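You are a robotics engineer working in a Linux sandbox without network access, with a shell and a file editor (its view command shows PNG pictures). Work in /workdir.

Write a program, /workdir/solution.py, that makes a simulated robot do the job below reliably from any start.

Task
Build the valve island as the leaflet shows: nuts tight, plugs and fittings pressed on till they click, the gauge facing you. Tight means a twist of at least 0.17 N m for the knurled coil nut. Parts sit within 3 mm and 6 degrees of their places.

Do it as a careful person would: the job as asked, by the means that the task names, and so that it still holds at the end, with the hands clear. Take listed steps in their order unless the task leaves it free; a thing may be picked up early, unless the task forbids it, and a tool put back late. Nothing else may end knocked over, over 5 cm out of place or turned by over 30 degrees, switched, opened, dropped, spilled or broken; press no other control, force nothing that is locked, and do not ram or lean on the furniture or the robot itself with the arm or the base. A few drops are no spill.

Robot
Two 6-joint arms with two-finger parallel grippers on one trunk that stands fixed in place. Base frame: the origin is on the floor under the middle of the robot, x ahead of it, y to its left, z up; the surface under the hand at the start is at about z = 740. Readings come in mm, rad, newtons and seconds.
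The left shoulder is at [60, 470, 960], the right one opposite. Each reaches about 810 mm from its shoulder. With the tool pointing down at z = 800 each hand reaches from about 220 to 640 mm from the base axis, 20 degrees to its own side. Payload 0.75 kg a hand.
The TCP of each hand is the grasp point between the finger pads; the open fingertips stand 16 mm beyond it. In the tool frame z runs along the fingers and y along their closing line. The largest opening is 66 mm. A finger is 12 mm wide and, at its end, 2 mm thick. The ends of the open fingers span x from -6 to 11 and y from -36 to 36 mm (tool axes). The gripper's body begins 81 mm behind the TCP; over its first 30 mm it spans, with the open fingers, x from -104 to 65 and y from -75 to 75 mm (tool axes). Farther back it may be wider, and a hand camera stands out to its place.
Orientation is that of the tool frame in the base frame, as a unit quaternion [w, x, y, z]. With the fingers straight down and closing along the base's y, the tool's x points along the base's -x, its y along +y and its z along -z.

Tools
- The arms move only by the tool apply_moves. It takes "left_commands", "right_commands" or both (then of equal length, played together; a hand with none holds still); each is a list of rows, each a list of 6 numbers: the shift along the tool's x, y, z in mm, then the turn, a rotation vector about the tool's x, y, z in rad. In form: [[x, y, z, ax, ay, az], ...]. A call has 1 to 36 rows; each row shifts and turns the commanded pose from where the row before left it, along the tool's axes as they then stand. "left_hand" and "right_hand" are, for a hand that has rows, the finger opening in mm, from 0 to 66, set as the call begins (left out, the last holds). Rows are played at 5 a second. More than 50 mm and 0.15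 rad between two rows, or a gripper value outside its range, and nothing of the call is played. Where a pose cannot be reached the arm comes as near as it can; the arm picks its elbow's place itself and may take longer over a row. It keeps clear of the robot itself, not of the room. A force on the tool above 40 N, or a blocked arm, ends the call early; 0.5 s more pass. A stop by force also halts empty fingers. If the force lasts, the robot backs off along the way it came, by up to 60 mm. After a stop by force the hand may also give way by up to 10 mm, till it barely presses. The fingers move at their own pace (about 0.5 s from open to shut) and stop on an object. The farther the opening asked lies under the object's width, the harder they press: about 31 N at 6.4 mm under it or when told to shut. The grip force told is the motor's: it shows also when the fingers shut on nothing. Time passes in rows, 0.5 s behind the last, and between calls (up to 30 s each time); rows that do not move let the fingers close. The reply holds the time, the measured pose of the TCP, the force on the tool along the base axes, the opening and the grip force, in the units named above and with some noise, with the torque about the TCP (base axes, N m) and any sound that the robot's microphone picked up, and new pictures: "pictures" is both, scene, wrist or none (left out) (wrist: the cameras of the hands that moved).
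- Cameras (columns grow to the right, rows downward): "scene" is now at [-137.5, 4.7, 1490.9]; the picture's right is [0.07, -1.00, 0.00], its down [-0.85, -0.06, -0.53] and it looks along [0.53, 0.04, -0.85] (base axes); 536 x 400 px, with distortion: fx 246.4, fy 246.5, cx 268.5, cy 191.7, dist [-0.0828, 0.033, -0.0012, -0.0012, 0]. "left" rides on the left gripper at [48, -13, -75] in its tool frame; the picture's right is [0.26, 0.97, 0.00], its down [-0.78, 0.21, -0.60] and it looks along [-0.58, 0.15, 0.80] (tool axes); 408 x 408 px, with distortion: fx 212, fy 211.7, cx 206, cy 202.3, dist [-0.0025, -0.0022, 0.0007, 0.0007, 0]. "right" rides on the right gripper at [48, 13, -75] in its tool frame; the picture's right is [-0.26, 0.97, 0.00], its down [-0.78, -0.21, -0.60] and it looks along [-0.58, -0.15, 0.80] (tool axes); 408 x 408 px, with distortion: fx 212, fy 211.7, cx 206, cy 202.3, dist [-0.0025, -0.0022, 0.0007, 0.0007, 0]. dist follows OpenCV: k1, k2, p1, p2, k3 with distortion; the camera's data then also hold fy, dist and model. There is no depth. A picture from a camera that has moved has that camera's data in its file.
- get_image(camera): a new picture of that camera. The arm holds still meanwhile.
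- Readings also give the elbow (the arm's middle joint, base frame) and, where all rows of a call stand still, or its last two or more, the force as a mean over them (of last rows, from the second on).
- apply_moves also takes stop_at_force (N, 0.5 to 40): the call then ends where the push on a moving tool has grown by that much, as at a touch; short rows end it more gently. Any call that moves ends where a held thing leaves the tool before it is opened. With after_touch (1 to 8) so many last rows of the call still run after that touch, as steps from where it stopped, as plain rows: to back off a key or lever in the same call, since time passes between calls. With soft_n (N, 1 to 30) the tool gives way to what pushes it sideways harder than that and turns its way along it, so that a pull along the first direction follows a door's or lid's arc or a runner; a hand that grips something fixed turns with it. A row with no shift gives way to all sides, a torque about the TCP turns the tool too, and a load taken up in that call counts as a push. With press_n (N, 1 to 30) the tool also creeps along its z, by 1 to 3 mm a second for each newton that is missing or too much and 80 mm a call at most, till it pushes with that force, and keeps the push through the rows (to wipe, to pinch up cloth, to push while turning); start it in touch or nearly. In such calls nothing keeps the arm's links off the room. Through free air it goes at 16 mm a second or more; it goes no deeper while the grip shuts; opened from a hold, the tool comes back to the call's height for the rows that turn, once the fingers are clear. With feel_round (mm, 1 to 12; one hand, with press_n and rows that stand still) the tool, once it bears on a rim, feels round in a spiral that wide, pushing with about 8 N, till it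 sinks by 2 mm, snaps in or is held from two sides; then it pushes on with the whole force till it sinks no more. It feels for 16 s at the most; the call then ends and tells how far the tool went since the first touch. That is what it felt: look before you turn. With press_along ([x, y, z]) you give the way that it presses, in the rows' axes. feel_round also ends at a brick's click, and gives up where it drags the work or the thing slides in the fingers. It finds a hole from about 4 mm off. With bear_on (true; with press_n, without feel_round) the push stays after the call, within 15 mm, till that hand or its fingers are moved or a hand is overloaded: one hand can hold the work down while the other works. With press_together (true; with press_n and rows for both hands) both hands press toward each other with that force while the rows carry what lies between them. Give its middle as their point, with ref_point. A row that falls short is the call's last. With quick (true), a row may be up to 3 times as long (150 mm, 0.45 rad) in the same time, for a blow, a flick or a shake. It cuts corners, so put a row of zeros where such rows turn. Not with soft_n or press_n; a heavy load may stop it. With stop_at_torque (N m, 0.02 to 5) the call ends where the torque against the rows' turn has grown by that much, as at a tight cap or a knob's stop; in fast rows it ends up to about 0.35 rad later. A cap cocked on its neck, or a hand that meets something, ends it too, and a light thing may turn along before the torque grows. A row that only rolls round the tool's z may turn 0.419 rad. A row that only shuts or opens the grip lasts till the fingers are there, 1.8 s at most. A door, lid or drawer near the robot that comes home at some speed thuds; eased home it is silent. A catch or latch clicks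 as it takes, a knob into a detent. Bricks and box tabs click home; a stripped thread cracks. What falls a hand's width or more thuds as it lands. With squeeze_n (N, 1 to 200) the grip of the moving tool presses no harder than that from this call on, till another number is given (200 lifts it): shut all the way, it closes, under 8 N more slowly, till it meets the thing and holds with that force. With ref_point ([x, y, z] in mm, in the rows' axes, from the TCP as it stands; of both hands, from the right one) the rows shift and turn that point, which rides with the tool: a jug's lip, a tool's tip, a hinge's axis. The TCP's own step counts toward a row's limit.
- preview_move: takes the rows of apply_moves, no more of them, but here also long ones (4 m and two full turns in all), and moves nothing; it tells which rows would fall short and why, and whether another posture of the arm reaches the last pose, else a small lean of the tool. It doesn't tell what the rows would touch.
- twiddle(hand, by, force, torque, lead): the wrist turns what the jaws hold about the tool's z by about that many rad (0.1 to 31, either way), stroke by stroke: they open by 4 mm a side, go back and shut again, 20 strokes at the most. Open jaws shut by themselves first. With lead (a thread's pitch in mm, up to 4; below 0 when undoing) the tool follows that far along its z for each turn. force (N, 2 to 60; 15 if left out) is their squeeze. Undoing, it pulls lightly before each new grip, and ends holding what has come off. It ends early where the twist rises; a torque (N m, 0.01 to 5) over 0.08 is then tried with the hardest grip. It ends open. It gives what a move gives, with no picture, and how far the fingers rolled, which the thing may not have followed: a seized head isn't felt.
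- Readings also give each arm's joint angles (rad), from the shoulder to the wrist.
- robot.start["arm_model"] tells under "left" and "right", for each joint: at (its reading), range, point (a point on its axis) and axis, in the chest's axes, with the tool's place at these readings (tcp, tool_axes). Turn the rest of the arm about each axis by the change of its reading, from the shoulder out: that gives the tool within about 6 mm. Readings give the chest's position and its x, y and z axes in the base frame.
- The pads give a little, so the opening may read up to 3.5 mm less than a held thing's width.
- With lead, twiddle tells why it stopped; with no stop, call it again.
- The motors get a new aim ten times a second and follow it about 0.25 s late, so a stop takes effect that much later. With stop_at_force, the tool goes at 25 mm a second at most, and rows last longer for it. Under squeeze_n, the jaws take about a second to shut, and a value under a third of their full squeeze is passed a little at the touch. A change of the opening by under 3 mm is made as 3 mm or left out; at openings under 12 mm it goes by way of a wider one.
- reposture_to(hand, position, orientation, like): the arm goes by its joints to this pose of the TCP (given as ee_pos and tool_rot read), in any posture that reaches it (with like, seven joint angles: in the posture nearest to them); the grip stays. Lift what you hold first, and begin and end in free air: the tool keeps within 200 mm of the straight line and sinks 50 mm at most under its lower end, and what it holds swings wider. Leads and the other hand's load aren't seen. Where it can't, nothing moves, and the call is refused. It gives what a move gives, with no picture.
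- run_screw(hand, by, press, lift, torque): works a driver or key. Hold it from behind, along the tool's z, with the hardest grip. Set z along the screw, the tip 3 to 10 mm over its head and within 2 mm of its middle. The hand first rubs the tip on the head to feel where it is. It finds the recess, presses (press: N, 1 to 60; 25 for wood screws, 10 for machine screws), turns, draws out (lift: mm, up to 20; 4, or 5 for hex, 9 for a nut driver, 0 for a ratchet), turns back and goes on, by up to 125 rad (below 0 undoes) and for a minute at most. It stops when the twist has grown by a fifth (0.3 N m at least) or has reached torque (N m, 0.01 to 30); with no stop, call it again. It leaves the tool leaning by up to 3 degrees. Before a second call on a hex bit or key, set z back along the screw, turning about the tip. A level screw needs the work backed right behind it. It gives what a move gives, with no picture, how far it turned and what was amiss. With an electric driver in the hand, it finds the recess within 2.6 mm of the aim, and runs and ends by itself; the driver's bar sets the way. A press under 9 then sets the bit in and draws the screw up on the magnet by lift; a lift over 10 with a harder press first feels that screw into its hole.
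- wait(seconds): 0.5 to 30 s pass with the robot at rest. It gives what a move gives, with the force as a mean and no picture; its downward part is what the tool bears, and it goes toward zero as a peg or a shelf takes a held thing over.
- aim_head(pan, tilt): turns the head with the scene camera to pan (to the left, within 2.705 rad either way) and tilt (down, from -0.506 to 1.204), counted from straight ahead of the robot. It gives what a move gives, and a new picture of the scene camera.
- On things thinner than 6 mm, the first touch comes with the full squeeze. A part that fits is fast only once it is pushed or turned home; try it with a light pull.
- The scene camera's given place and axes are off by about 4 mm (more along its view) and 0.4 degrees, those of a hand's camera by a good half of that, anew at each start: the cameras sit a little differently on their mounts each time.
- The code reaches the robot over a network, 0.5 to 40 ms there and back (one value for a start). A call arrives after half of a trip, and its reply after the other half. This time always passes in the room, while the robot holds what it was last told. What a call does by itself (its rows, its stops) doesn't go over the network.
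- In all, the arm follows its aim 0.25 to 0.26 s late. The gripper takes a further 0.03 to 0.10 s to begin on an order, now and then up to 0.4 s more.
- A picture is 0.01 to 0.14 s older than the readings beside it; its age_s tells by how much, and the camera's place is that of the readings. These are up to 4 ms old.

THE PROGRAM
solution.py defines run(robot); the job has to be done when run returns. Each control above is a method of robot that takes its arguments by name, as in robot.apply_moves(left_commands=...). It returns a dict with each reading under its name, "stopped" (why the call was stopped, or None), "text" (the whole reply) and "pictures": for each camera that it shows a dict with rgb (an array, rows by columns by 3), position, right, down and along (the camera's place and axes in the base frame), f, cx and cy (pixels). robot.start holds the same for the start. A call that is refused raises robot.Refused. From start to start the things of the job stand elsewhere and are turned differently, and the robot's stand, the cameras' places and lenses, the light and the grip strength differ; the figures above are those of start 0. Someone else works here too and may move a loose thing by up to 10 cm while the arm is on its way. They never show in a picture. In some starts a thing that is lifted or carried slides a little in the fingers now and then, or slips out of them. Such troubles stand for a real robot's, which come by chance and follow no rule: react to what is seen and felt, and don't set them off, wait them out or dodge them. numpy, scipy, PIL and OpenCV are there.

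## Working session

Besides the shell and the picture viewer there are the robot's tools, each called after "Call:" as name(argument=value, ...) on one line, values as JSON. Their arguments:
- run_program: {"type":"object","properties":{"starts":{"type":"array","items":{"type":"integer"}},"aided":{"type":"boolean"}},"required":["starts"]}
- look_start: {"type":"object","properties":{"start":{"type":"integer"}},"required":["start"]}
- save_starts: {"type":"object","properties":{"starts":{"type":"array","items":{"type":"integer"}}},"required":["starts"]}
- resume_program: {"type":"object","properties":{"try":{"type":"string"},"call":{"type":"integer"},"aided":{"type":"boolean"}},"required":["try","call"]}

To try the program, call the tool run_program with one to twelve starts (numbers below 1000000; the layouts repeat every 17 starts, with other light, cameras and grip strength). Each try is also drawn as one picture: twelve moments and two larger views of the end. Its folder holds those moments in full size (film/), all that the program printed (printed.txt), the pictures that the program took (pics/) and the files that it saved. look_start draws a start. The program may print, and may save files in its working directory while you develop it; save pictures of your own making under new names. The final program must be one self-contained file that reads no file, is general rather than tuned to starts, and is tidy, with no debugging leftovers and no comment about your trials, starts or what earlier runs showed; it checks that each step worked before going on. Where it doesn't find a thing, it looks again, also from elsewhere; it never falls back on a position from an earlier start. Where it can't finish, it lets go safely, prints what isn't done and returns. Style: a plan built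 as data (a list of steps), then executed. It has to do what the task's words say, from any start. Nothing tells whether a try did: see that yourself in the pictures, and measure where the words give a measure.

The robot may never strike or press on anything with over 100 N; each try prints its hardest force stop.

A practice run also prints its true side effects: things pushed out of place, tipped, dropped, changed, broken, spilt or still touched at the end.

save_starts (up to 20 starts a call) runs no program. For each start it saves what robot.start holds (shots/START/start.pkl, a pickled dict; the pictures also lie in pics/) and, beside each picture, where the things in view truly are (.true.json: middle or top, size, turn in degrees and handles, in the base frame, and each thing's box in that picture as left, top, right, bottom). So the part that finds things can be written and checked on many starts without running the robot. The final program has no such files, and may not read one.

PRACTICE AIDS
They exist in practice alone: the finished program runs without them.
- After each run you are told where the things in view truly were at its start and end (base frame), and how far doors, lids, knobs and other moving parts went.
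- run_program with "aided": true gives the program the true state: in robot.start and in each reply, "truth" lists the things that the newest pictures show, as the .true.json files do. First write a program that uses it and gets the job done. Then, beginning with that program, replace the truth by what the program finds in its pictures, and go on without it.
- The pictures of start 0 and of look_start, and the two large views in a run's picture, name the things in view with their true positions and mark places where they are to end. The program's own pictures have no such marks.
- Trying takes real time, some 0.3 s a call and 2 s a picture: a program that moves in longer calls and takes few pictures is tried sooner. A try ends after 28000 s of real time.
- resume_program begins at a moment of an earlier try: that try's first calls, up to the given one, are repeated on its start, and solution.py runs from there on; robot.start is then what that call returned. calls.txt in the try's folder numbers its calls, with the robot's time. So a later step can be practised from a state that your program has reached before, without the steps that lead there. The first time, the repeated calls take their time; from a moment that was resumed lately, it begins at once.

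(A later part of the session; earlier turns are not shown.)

```bash
cd /workdir && sed -n 560,1080p solution.py
```

```text
    prior = pose if prior is None else prior
    pivot = prior if pivot is None else pivot
    sigma = np.r_[sigma[:3], np.radians(sigma[3:])]
    state = twist(inv(pivot) @ pose @ inv(prior) @ pivot)

    def placed(six):
        return about(pivot, untwist(six), prior)

    for number, reach in enumerate(reaches):
        pose = placed(state)
        if number % 2 == 0:
            points, tangents, expected, _ = visible_edges(view, shape, pose, others)
        if len(points) < 8:
            return Fit(pose)
        pixels, normals = view.across(apply(pose, points), tangents @ pose[:3, :3].T)
        offset, strength = find_edges(view, pixels, normals, expected, reach)
        nudges = np.diag([1e-2] * 3 + [1e-4] * 3)
        slopes = np.stack([((view.project(apply(placed(state + d), points)) - pixels) * normals).sum(1) / d.max()
                           for d in nudges], 1)
        trust = np.clip((strength - 0.02) / 0.15, 0, 1)
        change = np.zeros(6)
        for width in np.geomspace(reach, max(0.2 * reach, 0.5), 6):
            weight = trust / (1 + ((offset - slopes @ change) / width) ** 2) ** 2 / (0.6 + 0.2 * reach) ** 2
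            information = (slopes.T * weight) @ slopes
            change = np.linalg.solve(information + np.diag(sigma ** -2.0),
                                     (slopes.T * weight) @ offset - state / sigma ** 2)
        state = state + change
    agree = (np.abs(offset - slopes @ change) < 1.0) & (strength > 0.04)
    return Fit(placed(state), agree.mean(), int(agree.sum()), information)


def likeness(view, shape, pose, others=()):
    """The share of the shape's visible surface that has the right colour, the share of its outline's
    area that is visible, and that area in pixels."""
    corners = view.project(apply(pose, np.vstack([solid.corners for solid in shape])))
    pixels = np.stack(np.meshgrid(*np.linspace(corners.min(0), corners.max(0), 24).T), -1).reshape(-1, 2)
    rays, eye = view.rays(pixels), view.pose[:3, 3]
    depth, struck, facing = cast([(shape, pose)], eye, rays)
    shown = (struck >= 0) & view.inside(pixels, 1) & (depth < cast(others, eye, rays)[0] + 1)
    if not shown.any():
        return 0.0, 0.0, 0.0
    colours = np.array([solid.colour for solid in shape])[struck[shown]]
    alike = resembles(view.sample(pixels[None, shown], view.tones)[0], colours, facing[shown])
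    return alike.mean(), shown.sum() / (struck >= 0).sum(), shown.mean() * np.ptp(corners, axis=0).prod()


def sweep(view, shape, poses, moves, others=(), blur=1.5, keep=3):
    """Coarse search: every pose, shifted by every move; the best few that lie apart."""
    image = cv2.GaussianBlur(view.rgb, (0, 0), blur)
    slopes = [cv2.Sobel(image, cv2.CV_32F, *order) * blur / 4 for order in ((1, 0), (0, 1))]
    level = cv2.GaussianBlur(lightness(view.rgb), (0, 0), 3)
    found = []
    for pose in poses:
        points, tangents, expected, _ = visible_edges(view, shape, pose, others)
        if len(points) < 8:
            continue
        every = slice(None, None, 1 + len(points) // 130)
        world = apply(pose, points[every])
        normals = np.float32(view.across(world, tangents[every] @ pose[:3, :3].T)[1])
        pixels = view.project(world + moves[:, None])
        du, dv = (view.sample(pixels, s) for s in slopes)
        brightness = view.sample(pixels, level)
        response = edge_response(du * normals[:, :1] + dv * normals[:, 1:], brightness, np.float32(expected[every]))
        stray = norm(dv * normals[:, :1] - du * normals[:, 1:]) / (brightness + 25)
        score = (np.tanh((response - stray) / 0.2) * view.inside(pixels)).sum(1) / (len(world) + 15)
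        for i in np.argsort(-score)[:4 * keep]:
            found.append((score[i], shift(*moves[i]) @ pose))
    best = []
    for _, pose in sorted(found, key=lambda entry: -entry[0]):
        if all(norm(twist(inv(other) @ pose) * [1, 1, 1, 20, 20, 20]) > 5 for other in best):
            best.append(pose)
            if len(best) == keep:
                break
    return best


def grid(x, y, step, z=0.0):
    axes = [np.arange(-(r // step), r // step + 1) * step for r in (x, y, z)]
    return np.stack(np.meshgrid(*axes), -1).reshape(-1, 3).astype(float)


# ---------------------------------------------------------------- the arms

PAD = np.array([3.4, 0, 13.0])  # where the fingers touch what they hold, in the tool frame
CAMERA = np.array([48.0, 0, -75])


class Trouble(Exception):
    """A step did not go as planned."""


# A picture or a pose on which the reckoning breaks down is a mishap like any other.
MISHAPS = Trouble, ArithmeticError, LookupError, ValueError, cv2.error


class Link:
    """The robot, its newest readings and the sounds heard."""

    def __init__(self, robot):
        self.robot, self.reading, self.sounds = robot, robot.start, []

    def call(self, tool, **arguments):
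        try:
            reply = getattr(self.robot, tool)(**arguments)
        except self.robot.Refused as refusal:
            raise Trouble(f"the robot refused a move: {refusal}")
        if "left_ee_pos" in reply:
            self.reading = reply
        self.sounds += [line for line in reply.get("text", "").splitlines() if line.startswith("heard")]
        return reply

    def picture(self, camera):
        """A picture of the robot at rest."""
        self.call("wait", seconds=0.5)
        return self.call("get_image", camera=camera)["pictures"][camera]


class Arm:
    """One arm. Its pose is the true one: the readings, corrected by what its camera has seen."""

    UPPER, BEND, FORE, HAND = math.hypot(300, 59.55), math.atan2(59.55, 300), 300.0, 199.75
    # The joints' working range: lowest, highest, and the distance from either at which strain sets in.
    RANGE = np.array([(-1.5, -0.9, 0.52, -2.3, 0.2, -2.9), (1.7, 1.22, 2.7, 2.3, 2.0, 2.9),
                      (0.2, 0.04, 0.1, 0.5, 0.2, 0.2)])
    PARKED, WORKING = np.array([0.35, 0, 1.8, 0, 1.0, 0]), np.array([0.7, 1.1, 0.8, 0, 0.6, 0])
    STIFFNESS = np.array([260, 260, 260, 115, 115, 115]) * 1000.0
    # Doubt about the joints' zeros, their flexing, the shoulder's place, the camera's mount, and
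    # what is left over at any one pose.
    DOUBT = np.r_[0.03, 0.02, 0.02, 0.05, 0.04, 0.04, [0.01] * 3, 12, 12, 3, [3.0] * 3, [0.004] * 3,
                  [0.5] * 3, [0.003] * 3]

    def __init__(self, link, name):
        self.link, self.name = link, name
        self.side = 1 if name == "right" else -1
        self.shoulder = np.array([60, -470 * self.side, 960.0])
        self.told_mount = inv(self.read_pose()) @ View.told_pose(link.reading["pictures"][name])
        self.errors, self.covariance = np.zeros(len(self.DOUBT)), np.diag(self.DOUBT ** 2)
        self.aim, self.command, self.bearing = self.joints, self.joints, np.zeros(6)

    # -- kinematics

    def chain(self, q):
        """The frames of shoulder, elbow, wrist and tool."""
        s = self.side
        shoulder = frame(self.shoulder) @ hinge(2, s * q[0]) @ hinge(1, q[1])
        elbow = shoulder @ shift(59.55, 0, 300) @ hinge(1, q[2])
        wrist = elbow @ shift(z=self.FORE) @ hinge(2, s * q[3]) @ hinge(1, q[4])
        return shoulder, elbow, wrist, wrist @ hinge(2, s * q[5]) @ shift(z=self.HAND)

    def forward(self, q):
        return self.chain(q)[3]

    def inverse(self, T):
        """Joint angles for a tool pose or an array of them; not numbers beyond the arm's length."""
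        w = T[..., :3, 3] - self.HAND * T[..., :3, 2] - self.shoulder
        cos = (dot(w, w) - self.UPPER ** 2 - self.FORE ** 2) / (2 * self.UPPER * self.FORE)
        bend, waist = np.arccos(np.where(np.abs(cos) < 1, cos, np.nan)), np.arctan2(w[..., 1], w[..., 0])
        lift = (np.arctan2(np.hypot(w[..., 0], w[..., 1]), w[..., 2]) - self.BEND
                - np.arctan2(self.FORE * np.sin(bend), self.UPPER + self.FORE * cos))
        c, s = np.cos(waist)[..., None], np.sin(waist)[..., None]
        out, y = c * T[..., 0, :3] + s * T[..., 1, :3], c * T[..., 1, :3] - s * T[..., 0, :3]
        c, s = np.cos(lift + bend + self.BEND)[..., None], np.sin(lift + bend + self.BEND)[..., None]
        x, z = c * out - s * T[..., 2, :3], s * out + c * T[..., 2, :3]
        return np.stack([self.side * waist, lift, bend + self.BEND, self.side * np.arctan2(y[..., 2], x[..., 2]),
                         np.arccos(np.clip(z[..., 2], -1, 1)), self.side * np.arctan2(z[..., 1], -z[..., 0])], -1)

    def bent(self, q, errors):
        """The true joint angles at these readings."""
        shoulder, elbow, wrist, tool = self.chain(q)
        true = q + errors[:6]
        for joint, f, flex in zip((1, 2, 4), (shoulder, elbow, wrist), errors[6:9]):
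            true[joint] += flex * ((tool[0, 3] - f[0, 3]) * f[1, 1] - (tool[1, 3] - f[1, 3]) * f[0, 1]) / 500
        return true

    def true_pose(self, q, errors=None):
        errors = self.errors if errors is None else errors
        return frame(errors[9:12]) @ self.forward(self.bent(q, errors)) @ untwist(errors[18:24])

    def solve(self, T):
        """The readings at which the tool truly has this pose."""
        bare = frame(-self.errors[9:12]) @ T @ inv(untwist(self.errors[18:24]))
        q = true = self.inverse(bare)
        if np.isnan(true).any():
            raise Trouble(f"a pose is out of the {self.name} arm's reach")
        for _ in range(2):
            q = q + true - self.bent(q, self.errors)
        return q

    def strain(self, tools):
        """A cost for each tool pose that grows toward the ends of the arm's working range."""
        q = self.inverse(frame(-self.errors[9:12]) @ tools) + self.WORKING - self.bent(self.WORKING, self.errors)
        spare = np.nan_to_num(np.minimum(q - self.RANGE[0], self.RANGE[1] - q) / self.RANGE[2], nan=-1.0)
        return np.where(spare.min(-1) > 0, 3 * np.exp(-np.abs(spare)).sum(-1), np.inf)

    def jacobian(self, q, point):
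        """Motion of a point of the tool, and turn of the tool, for each joint's turn."""
        shoulder, elbow, wrist, tool = self.chain(q)
        axes = np.array([self.side * Z, shoulder[:3, 1], elbow[:3, 1], self.side * elbow[:3, 2], wrist[:3, 1],
                         self.side * wrist[:3, 2]])
        pivots = np.array([f[:3, 3] for f in (shoulder, shoulder, elbow, wrist, wrist, wrist)])
        return np.vstack([np.cross(axes, apply(tool, point) - pivots).T, axes.T])

    # -- readings

    def read(self, key):
        return np.array(self.link.reading[f"{self.name}_{key}"], float)

    def read_pose(self):
        w, x, y, z = self.read("tool_rot")
        told = Rotation.from_quat([x, y, z, w]).as_matrix()
        reckoned = self.forward(np.delete(self.read("joint angles"), 2))[:3, :3]
        return frame(self.read("ee_pos"), told @ rot(0.6 * rotvec(told.T @ reckoned)))

    @property
    def joints(self):
        q = np.delete(self.read("joint angles"), 2)
        miss = self.read("ee_pos") - self.forward(q)[:3, 3]
        slopes = self.jacobian(q, np.zeros(3))[:3]
        return q + slopes.T @ np.linalg.solve(slopes @ slopes.T + 100 ** 2 * np.eye(3), miss)

    @property
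    def pose(self):
        return self.true_pose(self.joints)

    @property
    def opening(self):
        return float(self.read("gripper_width"))

    # -- the camera, and calibration by it

    def mount(self, errors=None):
        return self.told_mount @ untwist((self.errors if errors is None else errors)[12:18])

    def fingers(self):
        return finger_shape(round(self.opening, 1)), self.pose

    def view(self, picture=None):
        picture = self.link.picture(self.name) if picture is None else picture
        return View(picture, self.pose @ self.mount(), [self.fingers()])

    def forget_local_error(self):
        self.errors[18:], self.covariance[18:], self.covariance[:, 18:] = 0, 0, 0
        self.covariance[18:, 18:] = np.diag(self.DOUBT[18:] ** 2)

    def learn(self, miss_at, information):
        """Kalman update. miss_at gives, for a set of errors, the miss that a picture has measured."""
        nudges = np.diag(self.DOUBT * 1e-3)
        errors = self.errors
        for _ in range(2):
            miss = miss_at(errors)
            slopes = np.stack([(miss_at(errors + d) - miss) / d.max() for d in nudges], 1)
            noise = np.linalg.inv(information + np.diag([1e-4] * 3 + [1.0] * 3))
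            gain = self.covariance @ slopes.T @ np.linalg.inv(slopes @ self.covariance @ slopes.T + noise)
            errors = self.errors - gain @ (miss + slopes @ (self.errors - errors))
        self.errors, self.covariance = errors, self.covariance - gain @ slopes @ self.covariance

    def calibrate_mount(self, view):
        """Find where the camera sits, from the outline of the open fingers."""
        shape, tool = self.fingers()
        seen = fit(view, shape, tool, (3, 3, 3, 0.25, 0.25, 0.25), reaches=(12, 10, 8, 6, 4, 3, 2, 2))
        if seen.share > 0.6:
            in_camera = inv(view.pose) @ seen.pose
            self.learn(lambda e: twist(inv(self.mount(e) @ in_camera)), seen.information / 4)
        return seen.share > 0.6

    # -- motion

    def move(self, tool, **arguments):
        """Make a call that moves the arm. Returns False if it was ended by the torque asked for."""
        stopped = self.link.call(tool, **arguments)["stopped"]
        if stopped:
            self.aim, self.command, self.bearing = self.joints, self.joints, np.zeros(6)
            if "stop_at_torque" not in arguments or "torque" not in stopped:
                raise Trouble(f"the {self.name} arm was {stopped}")
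        return not stopped

    def play(self, commands, opening=None, **options):
        """Send joint commands as rows."""
        rows, last = [], self.command
        for q in commands:
            span = twist(inv(self.forward(last)) @ self.forward(q))
            count = math.ceil(max(norm(span[:3]) / 42, norm(span[3:]) / 0.145,
                                  np.abs(q - last).max() / 0.35, 1e-9))
            poses = [self.forward(last + (q - last) * k / count) for k in range(count + 1)]
            rows += [twist(inv(a) @ b).tolist() for a, b in zip(poses, poses[1:])]
            last = q
        if opening is not None:
            options[self.name + "_hand"] = float(opening)
        for first in range(0, len(rows), 36):
            if not self.move("apply_moves", **{self.name + "_commands": rows[first:first + 36]}, **options):
                return False
        self.command = last
        return True

    def anchor(self):
        """Make the commanded pose a known one, without moving; for free air only."""
        self.aim, self.bearing = self.joints, np.zeros(6)
        q = self.lead(self.aim)
        tool = self.forward(q)
        x, y, z, w = Rotation.from_matrix(tool[:3, :3]).as_quat()
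        self.move("reposture_to", hand=self.name, position=tool[:3, 3].tolist(), orientation=[w, x, y, z],
                  like=np.insert(q, 2, 0).tolist())
        self.command = q

    def lead(self, q):
        """The command that brings the soft joints to q, against their sag and their friction."""
        lever = self.jacobian(q, (0, 0, -120))[2] / -500
        lever[1] += 0.3 * math.sin(q[1] + self.BEND)
        sag = lever * (0, 17, 17, 37, 40, 0)
        friction = np.array([4.8, 2 + 9.3 * lever[1], 7, 3, 1.8, 5.3])
        return q + (self.bearing * friction - sag) / 1000

    def follow(self, path, push=0.0, **options):
        """Go through these joint angles, pushing down with so many newtons."""
        commands = []
        for q in path:
            self.bearing = np.clip(self.bearing + (q - self.aim) / 0.002, -1, 1)
            commands.append(self.lead(q) - push * self.jacobian(q, PAD)[2] / self.STIFFNESS)
            self.aim = q
        return self.play(commands, **options)

    def go(self, goal, step=12.0, **options):
        """Go straight to a pose, and come to rest there."""
        start = self.pose
        distance, angle = gap(start, goal)
        count = math.ceil(max(distance / step, 3 * angle / step, 1e-9))
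        self.follow([self.solve(blend(start, goal, k / count)) for k in (*range(1, count + 1), count)], **options)

    def miss(self, goal):
        return apply(self.pose, PAD) - apply(goal, PAD)

    def close_in(self, goal, miss):
        """Go a short way to a pose, making up for the miss that the soft joints have shown."""
        trim = np.zeros(3)
        for _ in range(2):
            trim -= 0.7 * miss * (1, 1, 0.5)
            self.go(frame(trim) @ goal, 5)
            miss = self.miss(goal)
            if norm(miss) < 2 or miss[2] > 6:
                break

    def relax(self):
        """Stop pushing, and stay."""
        self.aim, self.bearing = self.joints, np.zeros(6)
        self.follow([self.aim] * 2)

    def grip(self, opening):
        self.play([self.command] * 2, opening)


# ---------------------------------------------------------------- what stands where

class Thing:
    """A loose thing. It is doubtful until it has been examined for which way round it lies, and
    unclear if that could not be told where it is."""

    def __init__(self, kind, pose):
        self.kind, self.shape, self.pose = kind, SHAPES[kind], pose
        self.doubtful = self.unclear = self.examined = False

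    @property
    def body(self):
        return self.shape, self.pose

    @property
    def middle(self):
        return apply(self.pose, middle_of(self.kind))

    def spun(self, *angles):
        """Its pose, turned about the vertical through its bulk by each angle."""
        bulk = apply(self.pose, self.shape[0].centre) if self.kind == "plug" else self.middle
        return [about(frame(bulk), turn(Z, angle), self.pose) for angle in angles]

    def twins(self):
        """All its poses in which its bulk fills about the same space."""
        bulk, is_round = self.shape[0], KINDS[self.kind].round
        centre, size = middle_of(self.kind) if is_round else bulk.centre, np.ptp(bulk.corners, axis=0)
        if bulk.barrel:
            axis = unit(bulk.barrel[1] - bulk.barrel[0])
            turns = [rot(axis * math.radians(roll)) @ rot(flip * Y)
                     for roll in range(0, 360, 360 if is_round else 12) for flip in (0, np.pi)]
        else:
            turns = [R for R in Rotation.create_group("O").as_matrix() if np.abs(np.abs(R) @ size - size).max() < 3]
        return [self.pose @ frame(centre, R) @ frame(-centre) for R in turns]


# A thing as fitted to pictures: its merit from 0 to 1, the weight of the evidence for it, and by
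# how many the edge points that agree outnumber those that do not.
Find = namedtuple("Find", "thing merit evidence surplus")
NOTHING = Find(None, 0.0, 0.0, 0.0)


def best_of(finds):
    return max(finds, key=lambda find: find.evidence, default=NOTHING)


def disk(radius):
    return cv2.getStructuringElement(cv2.MORPH_ELLIPSE, (2 * radius + 1,) * 2)


def block_first(kinds):
    return sorted(set(kinds), key=lambda kind: (kind != "block", kind))


class Bench:
    """The island as far as it is built, the loose things, and the parts of the table seen to be bare."""

    CORNER, CELLS = np.array([100, -650]), np.array([800, 1300])  # a map of the table in millimetres
    STRANGER = 45  # the height allowed for whatever is not known

    def __init__(self, pose, wanted):
        self.pose, self.fitted = pose, {}
        self.things, self.missing = [], list(wanted)
        self.last_seen, self.unsought = {}, set(wanted)
        self.tried = []  # the tool poses at which the part of this step has been reached for
        self.bare = np.zeros(self.CELLS, np.uint8)
        self.claim((self.island, pose))

    @staticmethod
    def find_manifold(view):
        """The manifold's pose in a picture of the head's camera, or None."""
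        shape, level = SHAPES["manifold"], shift(560, 0, TABLE + DECK)
        starts = sweep(view, shape, [level @ turn(Z, a) for a in range(-30, 31, 6)], grid(150, 210, 7), keep=6)
        best = max((fit(view, shape, pose, (10, 10, 0.1, 0.05, 0.05, 5), reaches=(3, 2, 2, 2)) for pose in starts),
                   key=lambda seen: seen.count, default=Fit(level))
        return best.pose if best.share > 0.6 else None

    @property
    def island(self):
        return SHAPES["manifold"] + [solid for _, solids in self.fitted.values() for solid in solids]

    def bodies(self, but=None):
        return [(self.island, self.pose)] + [thing.body for thing in self.things if thing is not but]

    def of_kind(self, *kinds):
        return [thing for thing in self.things if thing.kind in kinds]

    def holes(self):
        return [block.pose @ shift(*hole) for block in self.of_kind("block") for hole in BLOCK_HOLES]

    def in_block(self, thing):
        return thing.kind in FITTINGS and any(gap(hole, thing.pose)[0] < 6 for hole in self.holes())

    def together(self, thing):
        """A thing and whatever moves with it: the block and the fittings in it go as one."""
        group = self.of_kind("block") + list(filter(self.in_block, self.things))
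        return group if thing in group else [thing]

    def build_in(self, name, kind, place):
        self.fitted[name] = place, [solid.moved(place) for solid in SHAPES[kind]]

    @contextlib.contextmanager
    def without(self, name):
        """The island as it would be without one of its parts."""
        whole = self.fitted
        self.fitted = {other: entry for other, entry in whole.items() if other != name}
        try:
            yield
        finally:
            self.fitted = whole

    def lose(self, *things):
        for thing in things:
            if thing in self.things:
                self.things.remove(thing)
                self.missing.append(thing.kind)
                self.unsought.add(thing.kind)
                if not thing.doubtful:
                    self.last_seen[thing.kind] = [np.r_[thing.middle[:2], TABLE + 15]]

    def suspect(self, point, reach):
        """The things about a point may have been pushed, and are to be examined."""
        for thing in self.things:
            thing.doubtful |= thing.kind != "block" and norm((thing.middle - point)[:2]) < reach

    def within_work(self, points):
        local = apply(inv(self.pose), points)
        return (np.abs(local[..., 0] + 90) < 290) & (np.abs(local[..., 1]) < 460)

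    # -- the map

    def outlines(self, bodies):
        """The top height and the outline on the map of each solid, the lowest first."""
        pieces = [apply(pose, solid.corners) for shape, pose in bodies for solid in shape]
        return [(p[:, 2].max() - TABLE, cv2.convexHull(np.int32((p[:, :2] - self.CORNER).round()[:, ::-1])))
                for p in sorted(pieces, key=lambda p: p[:, 2].max())]

    def claim(self, body):
        """The table under and around a known thing holds no stranger."""
        for _, outline in self.outlines([body]):
            cv2.fillConvexPoly(self.bare, outline, 1)
            cv2.polylines(self.bare, [outline], True, 1, 36)

    def distrust(self, point):
        """Something unknown lies at about this point."""
        cv2.circle(self.bare, np.int32(point[:2] - self.CORNER)[::-1].tolist(), 45, 0, -1)

    def heights(self, but=None):
        """How high things stand on each cell. What is unknown behind the island may be a tall stand."""
        solid = cv2.morphologyEx(cv2.morphologyEx(self.bare, cv2.MORPH_CLOSE, disk(5)), cv2.MORPH_OPEN, disk(8))
        unknown = cv2.distanceTransform(1 - solid, cv2.DIST_L2, 3)
        behind = np.arange(self.CELLS[0])[:, None] + self.CORNER[0] > self.pose[0, 3] + 50
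        heights = np.uint8(np.where(unknown > 0, np.minimum(self.STRANGER + 1.5 * unknown * behind, 255), 0))
        for height, outline in self.outlines(self.bodies(but)):
            cv2.fillConvexPoly(heights, outline, int(np.clip(round(height), 0, 255)))
        return heights

    # -- looking

    def take_in(self, view):
        """Balance a picture's colours on the mat, and note where the table shows bare."""
        pixels = view.lattice(6).reshape(-1, 2)
        table = self.within_work(view.onto(pixels, TABLE))
        table &= cast(self.bodies() + view.hiding, view.pose[:3, 3], view.rays(pixels))[1] < 0
        view.balance(pixels[table] if table.sum() > 30 else pixels)
        plain = cv2.erode(cv2.medianBlur(np.uint8(view.plain & ~view.covered(view.hiding)), 5), disk(1))
        cells = np.stack(np.mgrid[1:self.CELLS[0]:4, 1:self.CELLS[1]:4], -1) + self.CORNER
        pixels = view.project(np.dstack([cells, np.full(cells.shape[:2], TABLE)]))
        self.bare |= np.kron(view.sample(pixels, plain) & view.inside(pixels), np.ones((4, 4), np.uint8))

    def vacated(self, view):
```

```bash
cd /workdir && sed -n 1080,1600p solution.py
```

```text
    def vacated(self, view):
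        """The loose things in whose places the picture shows bare mat."""
        gone = []
        for thing in self.things:
            bulk = thing.shape[0]
            pixels = view.project(apply(thing.pose, 0.7 * bulk.corners + 0.3 * bulk.centre))
            if (view.inside(pixels) & view.sample(pixels[None], np.uint8(view.plain))[0]).mean() > 0.85:
                gone.append(thing)
        return gone

    def blotches(self, view, kind, known, any_colour=False):
        """Points above the table where the picture shows, on the mat, a patch of the kind's colour and size."""
        mask = np.uint8((~view.plain if any_colour else resembles(view.tones, SHAPES[kind][0].colour)) & ~known)
        mask = cv2.morphologyEx(cv2.morphologyEx(mask, cv2.MORPH_CLOSE, disk(1)), cv2.MORPH_OPEN, np.ones((2, 2)))
        count, labels, stats, centres = cv2.connectedComponentsWithStats(mask)
        if count < 2:
            return []
        points = view.onto(centres[1:], TABLE + 15)
        depth = (points - view.pose[:3, 3]) @ view.pose[:3, 2]
        size = stats[1:, 4] * (depth / view.focal[0]) ** 2 / np.sort(np.ptp(corners_of(kind), axis=0))[1:].prod()
        good = []
        for i in np.flatnonzero((size > 0.2) & (size < 3.5) & self.within_work(points)):
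            close = cv2.dilate(np.uint8(labels == i + 1), disk(2))
            around = (cv2.dilate(close, disk(4)) > close) & ~known
            if view.plain[around].sum() > 0.35 * around.sum():
                good.append(i)
        return [points[i] for i in sorted(good, key=lambda i: abs(math.log(size[i])))]

    def rate(self, view, kind, pose, sigma, but=None):
        """Fit a kind at a pose."""
        shape, others = SHAPES[kind], self.bodies(but) + view.hiding
        seen = fit(view, shape, pose, sigma, others, (5, 3, 2, 2), pivot=frame(apply(pose, shape[0].centre)))
        alike, shown, area = likeness(view, shape, seen.pose, others)
        coloured = min(alike + 0.25, 1)
        merit = seen.share * coloured * min(shown + 0.35, 1) * min(seen.count / 25, 1)
        evidence = (seen.share * alike) ** 2 * (seen.count * area) ** 0.5 * (1 if slant(pose) < 30 else 0.9)
        surplus = coloured * seen.count * (2 - 1 / max(seen.share, 0.01))
        return Find(Thing(kind, seen.pose), merit, evidence, surplus)

    def match(self, view, kind, poses, moves, but=None):
        """The best fit of a kind at or near any of the poses, also the other way round."""
        shape, others = SHAPES[kind], self.bodies(but) + view.hiding
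        rated = functools.partial(self.rate, view, kind, sigma=(4, 4, 1.2, 0.7, 0.7, 8), but=but)
        best = best_of(map(rated, sweep(view, shape, poses, moves, others, keep=min(2 + len(poses) // 15, 8))))
        if best.merit > 0.3 and not (KINDS[kind].round or but and but.examined):
            for pose in best.thing.spun(*((90, 180, 270) if kind == "plug" else (180,))):
                best = best_of([best, *map(rated, sweep(view, shape, [pose], grid(4, 4, 1), others, keep=1))])
        return best

    def guesses(self, view, kind, known, tumbled):
        """Groups of poses at which a thing of this kind may stand, each with the shifts to try."""
        is_round = KINDS[kind].round
        if kind in FITTINGS:
            for hole in self.holes():
                if all(gap(hole, other.pose)[0] > 10 for other in self.of_kind(*FITTINGS)):
                    yield [hole @ turn(Z, a) for a in range(0, 360, 360 if is_round else 90)], grid(3, 3, 1.5)
            if not tumbled:
                return
        for x, y, _ in self.blotches(view, kind, known)[:5]:
            if kind == "block":
                yield [shift(x, y, TABLE) @ turn(Z, a) for a in range(-90, 90, 6)], grid(30, 30, 3)
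            else:
                yield [shift(x, y, TABLE) @ turn(Z, a) @ resting(kind, up)
                       for up in (KINDS[kind].rests if tumbled else [Z])
                       for a in range(0, 360, 360 if is_round and up[2] else 12)], grid(14, 14, 2)

    def search(self, views, tumbled=False):
        """Look for what is missing in pictures that were taken in. Weak finds are taken last, and only
        of things that stand upright."""
        weak = []
        for view in views:
            known = view.covered(self.bodies() + view.hiding) if self.missing else None
            for kind in block_first(self.missing):
                for poses, moves in self.guesses(view, kind, known, tumbled):
                    find = self.match(view, kind, poses, moves)
                    if find.merit > 0.75:
                        self.adopt(find, doubtful=tumbled and kind != "block" and not self.in_block(find.thing))
                    elif find.merit > 0.5 and not tumbled:
                        weak.append(find)
                    if kind not in self.missing:
                        break
        for find in sorted(weak, key=lambda find: -find.merit):
            self.adopt(find)

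    def oddness(self, view, kind, points):
        """How much the picture shows, about each point, of the kind's colours in place of those expected."""
        pixels, bodies = view.lattice(2), self.bodies()
        _, struck, facing = cast(bodies, view.pose[:3, 3], view.rays(pixels))
        tones = view.sample(pixels, view.tones).reshape(-1, 3)

        def unlike(colour, shade):
            return norm(chroma(tones - tone(colour))) + 0.3 * np.abs(lightness(tones - tone(colour)) + shade)

        expected = np.array([solid.colour for shape, _ in bodies for solid in shape] + [MAT])[struck]
        own = np.min([unlike(solid.colour, 0.2) for solid in SHAPES[kind]], 0)
        odd = (own < 0.3) & (own + 0.08 < unlike(expected, 0.6 * (1 - facing[:, 2].clip(0))))
        odd = np.where(view.covered(view.hiding)[::2, ::2], 0.3, odd.reshape(pixels.shape[:2]))
        odd = cv2.GaussianBlur(np.float32(np.pad(odd[1:-1, 1:-1], 1)), (0, 0), 5)
        return view.sample(view.project(points) / 2, odd)

    def sunk(self, thing):
        """Whether a thing would reach into the table or into something known."""
        corners = apply(thing.pose, corners_of(thing.kind))
        inside = any(solid.holds(apply(inv(pose), corners), -4) for shape, pose in self.bodies() for solid in shape)
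        return corners[:, 2].min() < TABLE - 5 or (inside and not self.in_block(thing))

    def weigh(self, views, kind, pose, doubts):
        """Fit a kind to several pictures in turn, with less doubt (mm) in each round."""
        for doubt, view in itertools.product(doubts, views):
            pose = self.rate(view, kind, pose, doubt * np.array([1, 1, 1, 2, 2, 2])).thing.pose
        _, merits, evidence, surplus = zip(*(self.rate(view, kind, pose, (1, 1, 1, 0.5, 0.5, 0.5)) for view in views))
        return Find(Thing(kind, pose), np.median(merits), sum(evidence) * np.mean(merits), sum(surplus))

    def rummage(self, views, kind, near, reach):
        """Look about a point, in several pictures at once, for a thing that lies anyhow on anything."""
        points = (grid(reach, reach, 4) + (*near[:2], TABLE))[:, None] + np.outer(range(8, 120, 4), Z)
        odd = np.array([self.oddness(view, kind, points) for view in views])
        rank, best = odd.prod(0), NOTHING
        for _ in range(2):
            peak = np.unravel_index(rank.argmax(), rank.shape)
            rank[norm(points - points[peak]) < 35] = 0
            view, poses = views[odd[(..., *peak)].argmax()], frame(points[peak]) @ every_way(kind)
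            starts = sweep(view, SHAPES[kind], poses, grid(14, 14, 2), self.bodies() + view.hiding, keep=15)
            best = best_of([best, *(self.weigh([view, *views], kind, pose, (6, 4, 2, 1)) for pose in starts)])
            if best.merit > 0.7:
                break
        return best

    def settle(self, views, guess):
        """Where exactly a thing lies and which way round, from pictures of all its sides."""
        best = self.weigh(views, guess.kind, guess.pose, (6, 4, 2, 1))
        if best.merit < 0.7 or self.sunk(best.thing):
            best = best_of([best, self.rummage(views, guess.kind, guess.middle, 24)])
        finds = [self.weigh(views, guess.kind, pose, (2, 1)) for pose in best.thing.twins()]
        finds = [find for find in finds if not self.sunk(find.thing)] or finds
        best = max(finds, key=lambda find: find.surplus + 12 * (slant(find.thing.pose) < 30))
        best.thing.examined = True
        best.thing.unclear = any(gap(find.thing.pose, best.thing.pose)[1] > 60
                                 for find in finds if find.surplus > best.surplus - 20)
        return best

    def adopt(self, find, doubtful=False):
        """Take a find for a missing thing, unless it is a part of the island. A clear find shows that whatever
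        stood there has been pushed away."""
        thing = find.thing
        bulk = apply(inv(self.pose) @ thing.pose, thing.shape[0].centre[None])
        built_in = any(solid.holds(bulk, 0) for _, solids in self.fitted.values() for solid in solids)
        ousted = [other for other in self.things if norm(other.middle - thing.middle) < 16]
        if thing.kind in self.missing and not built_in and (find.merit > 0.75 or not ousted):
            self.lose(*ousted)
            thing.doubtful = doubtful
            self.things.append(thing)
            self.missing.remove(thing.kind)
            self.claim(thing.body)


# ---------------------------------------------------------------- choosing grasps and ways

PLAYS = 9.0, 6.5, 4.0  # how much wider than a part the fingers open, as there is room
HOVER = 38.0  # the height over a grasp from which the hand looks at the part
# The costs of setting a part down and taking it anew, of letting it topple, and of a dead end.
REGRASP, TOPPLE, HOPELESS = 9.0, 60.0, 200.0
OPEN_TABLE = np.array([420, 0])  # where both arms reach well
RISES = 0, 0.03, 0.06, 0.1, 0.15, 0.22, 0.3  # of the upper arm, on the way over things
SHOVE = 40  # how far a thing that cannot be gripped is pushed
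DOWN = frame(rotation=np.diag([-1.0, 1, -1]))


def leaning(azimuth, lean, roll):
    """The tool pointing down, leaning toward an azimuth, rolled about its fingers (degrees)."""
    return turn(Z, azimuth) @ turn(Y, -lean) @ DOWN @ turn(Z, roll)


@functools.lru_cache(maxsize=None)
def hand_points(opening):
    """Points on the hand in the tool frame, and the grade of the margin that each needs."""
    points = []
    for side, share in itertools.product((1, -1), (0, 0.06, 0.12, 0.18, 0.25, 0.32, 0.42, 0.54, 0.68, 0.84, 1)):
        xs, ys = np.linspace(-1.5 - 23.1 * share, 8.4 + 14.6 * share, 3), np.linspace(6 * share, 1.7 + 27 * share, 3)
        points += [(xs[i], side * (opening / 2 + ys[j]), 16.2 - 66.2 * share, 1 + (share > 0.3))
                   for i, j in ((0, 0), (2, 0), (0, 2), (2, 2), (1, 2), (0, 1), (2, 1))[:7 if share > 0.3 else 5]]
    points += itertools.product((-22, 27), np.outer((1, -1), opening / 2 + np.array([7, 16, 26])).flat, (-56, -68), [2])
    points += itertools.product((-40, 0, 40), np.linspace(-75, 75, 9), [-81], [3])
    points += itertools.product((-40, 40), np.linspace(-75, 75, 9), [-111], [3])
    points += itertools.product([65], (-32, -11, 11, 32), (-78, -111), [3])
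    points += itertools.product((-104, -83, -62), (-22, 0, 22), (-98, -135), [3])
    points += itertools.product((-45, 45), (-30, 0, 30), (-155, -200), [3])
    points = np.array(points, np.float32)
    return points[:, :3], points[:, 3].astype(int)


class Terrain:
    """The heights on the table, widened by margins of six grades."""

    SIDEWAYS, UPWARD = (0, 1, 2, 4, 8, 16), np.array([0, 0.5, 1.5, 3.5, 7, 14], np.float32)

    def __init__(self, heights):
        self.heights, maps = heights, [heights]
        for more in np.diff(self.SIDEWAYS, prepend=0):
            maps.append(cv2.dilate(maps[-1], disk(more)))
        self.maps = np.array(maps[1:]).reshape(len(self.SIDEWAYS), -1)

    def room(self, tools, points, *gradings):
        """For each grading of the points and each tool pose: the least height left over."""
        x, y, z = np.float32(tools[:, :3]).transpose(1, 0, 2) @ np.float32(np.c_[points, np.ones(len(points))].T)
        i, j = (np.clip(v - corner + 0.5, 0, size - 1).astype(np.int32)
                for v, corner, size in zip((x, y), Bench.CORNER.tolist(), Bench.CELLS.tolist()))
        cells = i * int(Bench.CELLS[1]) + j
        return [(z - TABLE - self.maps[grades, cells] - self.UPWARD[grades]).min(1) for grades in gradings]

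    def crowding(self, tools, width):
        """A cost for each tool pose round a part of this width that grows as the hand comes near things."""
        points, grades = hand_points(width + PLAYS[0])
        cost = np.zeros(len(tools))
        for first in range(0, len(tools), 1000):
            rooms = self.room(tools[first:first + 1000], points, grades, grades + 1, grades + 2)
            cost[first:first + 1000] = (4, 3, 1) @ (np.array(rooms) < 0)
        tight = np.flatnonzero(cost > 7)
        points, grades = hand_points(width + PLAYS[-1])
        spare, bare = self.room(tools[tight], points, grades, grades - 1)
        cost[tight] += np.where(bare < 0, np.inf, 25 * (spare < 0))
        return cost

    def opening(self, tool, width):
        """How far the fingers can open round a part."""
        free = (play for play in PLAYS if self.room(tool[None], *hand_points(width + play))[0] > 0)
        return width + next(free, PLAYS[-1])

    def way(self, arm, goal, points, laden):
        """Joint angles from where the arm is to a goal, in the lowest arc that keeps the points clear.
        A load goes round by the open table, where a fall does the least harm."""
        start = arm.joints
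        low, high = np.min([arm.RANGE[0], start, goal], 0) - 0.01, np.max([arm.RANGE[1], start, goal], 0) + 0.01
        first, halfway, last = (arm.forward(q)[:2, 3] for q in (start, (start + goal) / 2, goal))
        detour = laden * np.clip(halfway[0] - OPEN_TABLE[0] - 30, 0, norm(last - first) / 2)

        def arc(rise, back, count):
            u = np.arange(1, count + 1)[:, None] / count
            path = start + ease(u) * (goal - start) - rise * np.sin(np.pi * u) * np.eye(6)[1]
            if not back:
                return path
            return arm.inverse(np.array([shift(x=-back * share) @ arm.forward(q)
                                         for q, share in zip(path, np.sin(np.pi * u[:, 0]))]))

        for back, rise in itertools.product(np.unique(detour * np.array([0, 0.5, 1]))[::-1], RISES):
            path = np.vstack([start, arc(rise, back, 50)])
            if back and not ((path > low) & (path < high) & (np.abs(np.gradient(path, axis=0)) < 0.2)).all():
                continue
            tools = np.array([arm.true_pose(q) for q in path])
            tips, jaws = tools[:, :2, :3] @ PAD + tools[:, :2, 3], tools[:, :2, 1]
            away = np.minimum(*(norm(tips - tips[end]) + 40 * norm(jaws - jaws[end]) for end in (0, -1)))
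< truncated lines 252-258 >
...from which the camera sees a point beyond the fingertips."""
        best = np.inf, None, None
        attitudes = list(itertools.product(range(-90, 91, 10), range(0, 61, 5), rolls))
        for arm in arms:
            tools = np.array([leaning(*angles) for angles in attitudes])
            sights = tools[:, :3, :3] @ unit(arm.told_mount[:3, 2] + 0.8 * Z)
            tools[:, :3, 3] = point - distance * sights - tools[:, :3, :3] @ arm.told_mount[:3, 3]
            wanted = (turn(Z, azimuth) @ turn(Y, -tilt))[:3, :3] @ -Z
            cost = arm.strain(tools) + self.crowding(shift(z=-20) @ tools, 60) + 15 * norm(sights - wanted) ** 2
            if cost.min() < best[0]:
                best = cost.min(), arm, tools[cost.argmin()]
        if best[1] is None:
            raise Trouble("there is no place to look from")
        return best[1:]

    def stroke(self, arms, pivot, width):
        """For turning a nut about an upright pivot: the arm, the tool pose at azimuth zero, and the
        azimuths of the longest stroke that is free."""
        azimuths, best = np.arange(130, -131, -4), (0, None, None, None)
        turns = np.array([pivot @ turn(Z, a) for a in azimuths])
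        for arm, lean, roll in itertools.product(arms, range(20, 58, 3), (0, 180)):
            grasp = leaning(0, lean, roll) @ frame(-PAD)
            cost = (np.maximum(arm.strain(turns @ grasp), arm.strain(shift(z=30) @ turns @ grasp))
                    + self.crowding(turns @ grasp, width))
            for first, count in itertools.product(range(len(azimuths)), range(6, 27, 2)):
                run = cost[first:first + count]
                worth = len(run) / (8 + run.max() + roll / 90)
                if worth > best[0]:
                    best = worth, arm, grasp, azimuths[first:first + count]
        if best[1] is None:
            raise Trouble("there is no room to turn the nut")
        return best[1], best[2], np.linspace(best[3][0], best[3][-1], len(best[3]) // 2 + 1)


@functools.lru_cache(maxsize=None)
def grasps_of(kind):
    """All tool poses that grip a kind, in its frame; for each the part's width and the drawback."""
    found = []
    for (point, axis, width, drawback), side in itertools.product(KINDS[kind].grips, (1, -1)):
        ahead = next(square for square in (Z, Y, X) if abs(square @ axis) < 0.01)
        level = frame(point, np.array([np.cross(side * axis, ahead), side * axis, ahead]).T)
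        for grasp in (level @ turn(Y, angle) @ frame(-PAD) for angle in range(0, 360, 4)):
            hand = apply(grasp, hand_points(width + PLAYS[0])[0])
            sight = unit(apply(grasp, CAMERA) - point)
            end_on = 30 * max(abs(sight[2]) - 0.8, 0) * KINDS[kind].round  # so seen, its pose is hard to measure
            if not any(solid.holds(hand, 1) for solid in SHAPES[kind]):
                found.append((grasp, width, drawback + end_on))
    return [np.array(column) for column in zip(*found)]


def squeezed(kind, held, grasp):
    """A part's pose in the tool frame once the fingers have closed on it: square to them, and with
    the point of the grip midway between them."""
    axis = grasp[:3, 1]
    if kind != "gauge":
        axis = np.sign(axis) * (np.abs(axis) == np.abs(axis).max())
    swing = np.cross(held[:3, :3] @ axis, Y)
    held = about(frame(PAD), frame(rotation=rot(unit(swing) * math.asin(norm(swing)))), held)
    return shift(y=-apply(held @ grasp, PAD)[1]) @ held


def same_as(kind, pose):
    """The poses that a thing cannot be told from."""
    return np.array([pose @ turn(Z, a) for a in (range(0, 360, 10) if KINDS[kind].round else [0])])


# One carry: the arm, the part's pose as it is taken, the tool's pose on it, its width there, the
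# pose to which it goes, and whether that is its seat.
Carry = namedtuple("Carry", "cost arm start grasp width goal home")


class Route:
    """The cheapest way to bring a thing to its seat: in one carry, or by way of the table."""

    def __init__(self, bench, arms, thing, seat):
        self.arms, self.thing, self.kind, self.tried = arms, thing, KINDS[thing.kind], bench.tried
        self.terrain, self.seats = Terrain(bench.heights(but=thing)), same_as(thing.kind, seat)

    def cost(self, arm, grasps, widths, poses, lift=HOVER):
        """For each grasp (rows) and each pose of the part (columns): the cost of holding it so."""
        askew, steep = (grasps[:, :3, axis] @ poses[:, 2, :3].T for axis in (1, 2))
        pairs = np.nonzero((np.abs(askew) < 0.48) & (steep < -0.35))
        tools = poses[pairs[1]] @ grasps[pairs[0]]
        value = np.maximum(arm.strain(tools), arm.strain(shift(z=lift) @ tools))
        value += 12 * askew[pairs] ** 2 + 1.5 * (1 + steep[pairs])
        for width in np.unique(widths):
            some = np.isfinite(value) & (widths[pairs[0]] == width)
            value[some] += self.terrain.crowding(tools[some], width)
        cost = np.full(steep.shape, np.inf)
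        cost[pairs] = value
        return cost

    def seating(self, arm, grasps, widths):
        """The cost of each grasp at each seat; a nut needs room for its first turn."""
        if self.kind.joint != "thread":
            return 1.5 * self.cost(arm, grasps, widths, self.seats, self.kind.mouth + 28)
        cost = self.cost(arm, grasps, widths, shift(z=5) @ self.seats, self.kind.mouth + 23)
        return 1.5 * np.maximum(cost, np.roll(cost, 4, axis=1))

    def spots(self):
        """Poses on bare table between the arms at which the part can be set down, and their drawbacks."""
        room = cv2.distanceTransform(np.uint8(self.terrain.heights == 0), cv2.DIST_L2, 3)
        needed = np.ptp(corners_of(self.thing.kind), axis=0).max() / 2 + 12
        places = np.int32(grid(120, 200, 10)[:, :2] + OPEN_TABLE - (10, 0))
        free = room[tuple((places - Bench.CORNER).T)]
        chosen = []
        for i in np.argsort(norm((places - OPEN_TABLE) * (0.6, 1)) - 2 * np.minimum(free, needed + 25)):
            if free[i] > needed and len(chosen) < 10 and all(norm(places[i] - places[k]) > 35 for k in chosen):
                chosen.append(i)
        if not chosen:
            raise Trouble("there is no free place on the table")
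        ups = self.kind.rests[:1] if slant(self.thing.pose) < 30 else self.kind.rests
        rests = [(up, 2 * bool(number)) for number, up in enumerate(ups)]
        rests += [(-up, drawback) for up, drawback in rests if self.kind.round and not up[2]]
        rests += [(up, TOPPLE) for up in (Z, self.thing.pose[2, :3]) if topples(self.thing.kind, up)]
        spots = [(shift(*places[i], TABLE) @ turn(Z, a) @ resting(self.thing.kind, up),
                  max(needed + 25 - free[i], 0) / 12 + drawback)
                 for i in chosen for a in range(0, 360, 15) for up, drawback in rests]
        return [np.array(column) for column in zip(*spots)]

    def remaining(self):
        """For each spot, the cost of getting on from there to the seat."""
        every, (spots, awkward) = grasps_of(self.thing.kind), self.spots
        grasps, widths, drawbacks = (column[every[2] < LAST_RESORT] for column in every)
        table = np.vstack([self.cost(arm, grasps, widths, spots) for arm in self.arms])
        onward = direct = np.concatenate([self.seating(arm, grasps, widths).min(1) for arm in self.arms])
        for _ in range(5):
            remaining = (table + (onward + np.tile(drawbacks, 2))[:, None]).min(0) + REGRASP
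            remaining = np.where(awkward < TOPPLE, remaining, 0) + awkward
            onward = np.minimum(direct, (table + remaining).min(1))
        return np.minimum(remaining, HOPELESS)

    def offer(self, arm, starts, grasps, widths, spent, home, drop=0.0):
        """The best carry with any of these grasps, to the seat or to the table, on which the part may
        be let down from a little height."""
        goals = self.seats if home else self.spots[0]
        rows = np.flatnonzero(np.isfinite(spent))
        if not len(rows) or (home and self.thing.unclear):
            return Carry(np.inf, arm, None, None, None, None, home)
        if home:
            cost = self.seating(arm, grasps[rows], widths[rows])
        else:
            cost = self.cost(arm, grasps[rows], widths[rows], shift(z=drop) @ goals) + self.remaining
        cost += spent[rows, None]
        row, column = np.unravel_index(cost.argmin(), cost.shape)
        best = rows[row]
        return Carry(cost[row, column], arm, starts[best], grasps[best], widths[best], goals[column], home)

    def first_carry(self, home):
        """The best carry that starts from where the thing lies."""
        (grasps, widths, drawbacks), starts = grasps_of(self.thing.kind), same_as(self.thing.kind, self.thing.pose)
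        tools, offers = starts @ grasps[:, None], []
        repeats = sum(norm(tools[..., :3, 3] - tool[:3, 3]) + 30 * norm(tools[..., :3, 0] - tool[:3, 0]) < 16
                      for tool in self.tried)
        for arm in self.arms:
            taking = self.cost(arm, grasps, widths, starts) + 4 * repeats
            offers.append(self.offer(arm, starts[taking.argmin(1)], grasps, widths, taking.min(1) + drawbacks, home))
        return min(offers, key=lambda carry: carry.cost)

    def allows(self, arm, grasp, width, pose):
        return np.isfinite(self.cost(arm, grasp[None], np.array([width]), pose[None], 10)).all()

    def carry_on(self, arm, held, width, home):
        """The best end of a carry for a part that sits in the fingers at this pose."""
        return self.offer(arm, [None], inv(held)[None], np.array([width]), np.zeros(1), home, drop=3)

    def shove(self, crowded):
        """For pushing the thing, with shut fingers, to where it can be gripped or at least toward the open
        table: the arm, and the tool's poses before and after. crowded is the terrain with the thing in it."""
        thing, (grasps, widths, drawbacks), best = self.thing, grasps_of(self.thing.kind), (np.inf, None)
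        corners = apply(thing.pose, corners_of(thing.kind))
        floor, ground = max(corners[:, 2].min(), TABLE), TABLE + cv2.erode(self.terrain.heights, disk(3))
        attitudes = np.array([leaning(*angles) @ frame(-PAD) for angles in
                              itertools.product(range(-90, 91, 20), range(10, 61, 10), range(0, 360, 45))])
        for azimuth in range(0, 360, 15):
            track = frame((*thing.middle[:2], floor + 7)) @ turn(Z, azimuth)
            ahead = track[:3, 0]
            cells = np.int32(corners + np.outer(range(8, SHOVE + 1, 8), ahead)[:, None])[..., :2] - Bench.CORNER
            if (ground[tuple(np.clip(cells, 0, Bench.CELLS - 1).T)].T > corners[:, 2] + 5).any():
                continue
            poses = same_as(thing.kind, frame(SHOVE * ahead) @ thing.pose)
            inward = ahead[:2] @ unit(OPEN_TABLE - thing.middle[:2])
            taking = min(*((self.cost(arm, grasps, widths, poses).T + drawbacks).min() for arm in self.arms),
                         TOPPLE if inward > 0 else np.inf)
            for arm, behind, aside in itertools.product(self.arms, range(16, 47, 6), (-5, 0, 5)):
                starts = frame(apply(track, (-behind, aside, 0))) @ attitudes
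                way = (behind + SHOVE - 16) * ahead
                cost = np.max([arm.strain(frame(move) @ starts) for move in (HOVER * Z, 0 * Z, way)], 0)
                cost += taking + behind / 8 + abs(aside) / 2 - 5 * inward
                for terrain, share in ((crowded, 0), (self.terrain, 0.5), (self.terrain, 1)):
                    some = np.isfinite(cost)
                    cost[some] += terrain.crowding(frame(share * way) @ starts[some], -PLAYS[-1]) / 2
                if cost.min() < best[0]:
                    best = cost.min(), arm, starts[cost.argmin()], frame(way) @ starts[cost.argmin()]
        if best[1] is None:
            raise Trouble(f"no hand can bring the {thing.kind} to its place")
        return best[1:]


def choose_carry(routes):
    """The route, among those of parts of one kind, that starts best, and its first carry."""
    offers = [(route.first_carry(True), route) for route in routes]
    if min(carry.cost for carry, _ in offers) > REGRASP + 5:
        for route in sorted(routes, key=lambda route: route.thing.pose[0, 3]):
            offers.append((route.first_carry(False), route))
            if np.isfinite(offers[-1][0].cost):
                break
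    carry, route = min(offers, key=lambda offer: offer[0].cost)
    return route, carry


# ---------------------------------------------------------------- the work

# Looks at the start, for the left arm (mirrored for the right): a point in the manifold's frame,
# the distance, the tilt from the vertical, and the roll of the hand.
SURVEY = [((0, 30, 0), 270, 42, 0), ((0, 30, 0), 200, 55, 0), ((0, 50, 0), 230, 28, 180),
          ((30, 250, -15), 280, 22, 180), ((-150, 190, -15), 280, 18, 180)]
# Tilts from the vertical, and azimuths, from which a missing thing is looked for in turn.
VIEWPOINTS = [(15, 0), (35, 55), (35, -55), (45, 0), (25, 80), (25, -80), (8, 40)]
# Push (N) and rocking (degrees), one after the other for as long as a part sticks.
EASING = [(0, 1), (1, 2), (2, 2.5), (3, 3), (4, 3), (5, 3), (6, 3), (8, 3)]
GENTLE = [(0, 1), (2, 1.5), (3, 1.5), (4, 2), (6, 2), (8, 2)]
PRESSING = [(8, 1), (11, 1), (14, 1), (17, 0.7), (20, 0.7), (23, 0.5), (26, 0.5)]
PITCH, NUT_WIDTH, NUT_GRIP = 1.25, 25.0, 10.0
TIGHT = 0.2  # N m, a little more than the job asks for
ATTEMPTS = 10


class Worker:
    """Carries out steps with one arm at a time, while the other is parked."""

    def __init__(self, robot):
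        self.link = Link(robot)
        self.arms = [Arm(self.link, name) for name in ("left", "right")]
        self.arm = self.bench = self.route = None
        self.viewpoints = itertools.cycle(VIEWPOINTS)
        self.load = self.held = self.width = None  # the thing in the fingers, its pose there, its width

    @property
    def holding(self):
        return self.load is not None and self.arm.opening > self.width - 3

    # -- getting about

    def travel(self, arm, goal, opening=None):
        """Go over the things on the table to a pose or to joint angles."""
        if self.arm not in (None, arm):
            self.park()
        self.arm = arm
        arm.anchor()
        arm.forget_local_error()
        points = hand_points(round(arm.opening if opening is None else opening))[0]
        if self.load:
            points = np.vstack([points, apply(self.held, corners_of(self.load.kind))])
        heights = self.bench.heights(but=self.load) if self.bench else np.zeros(Bench.CELLS, np.uint8)
        goal = goal if goal.ndim == 1 else arm.solve(goal)
        arm.follow(Terrain(heights).way(arm, goal, points, laden=bool(self.load)), opening=opening)

    def park(self):
        if self.arm:
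            self.travel(self.arm, np.r_[Arm.PARKED[:5], np.clip(self.arm.joints[5], -2, 2)])
            self.arm = None
```

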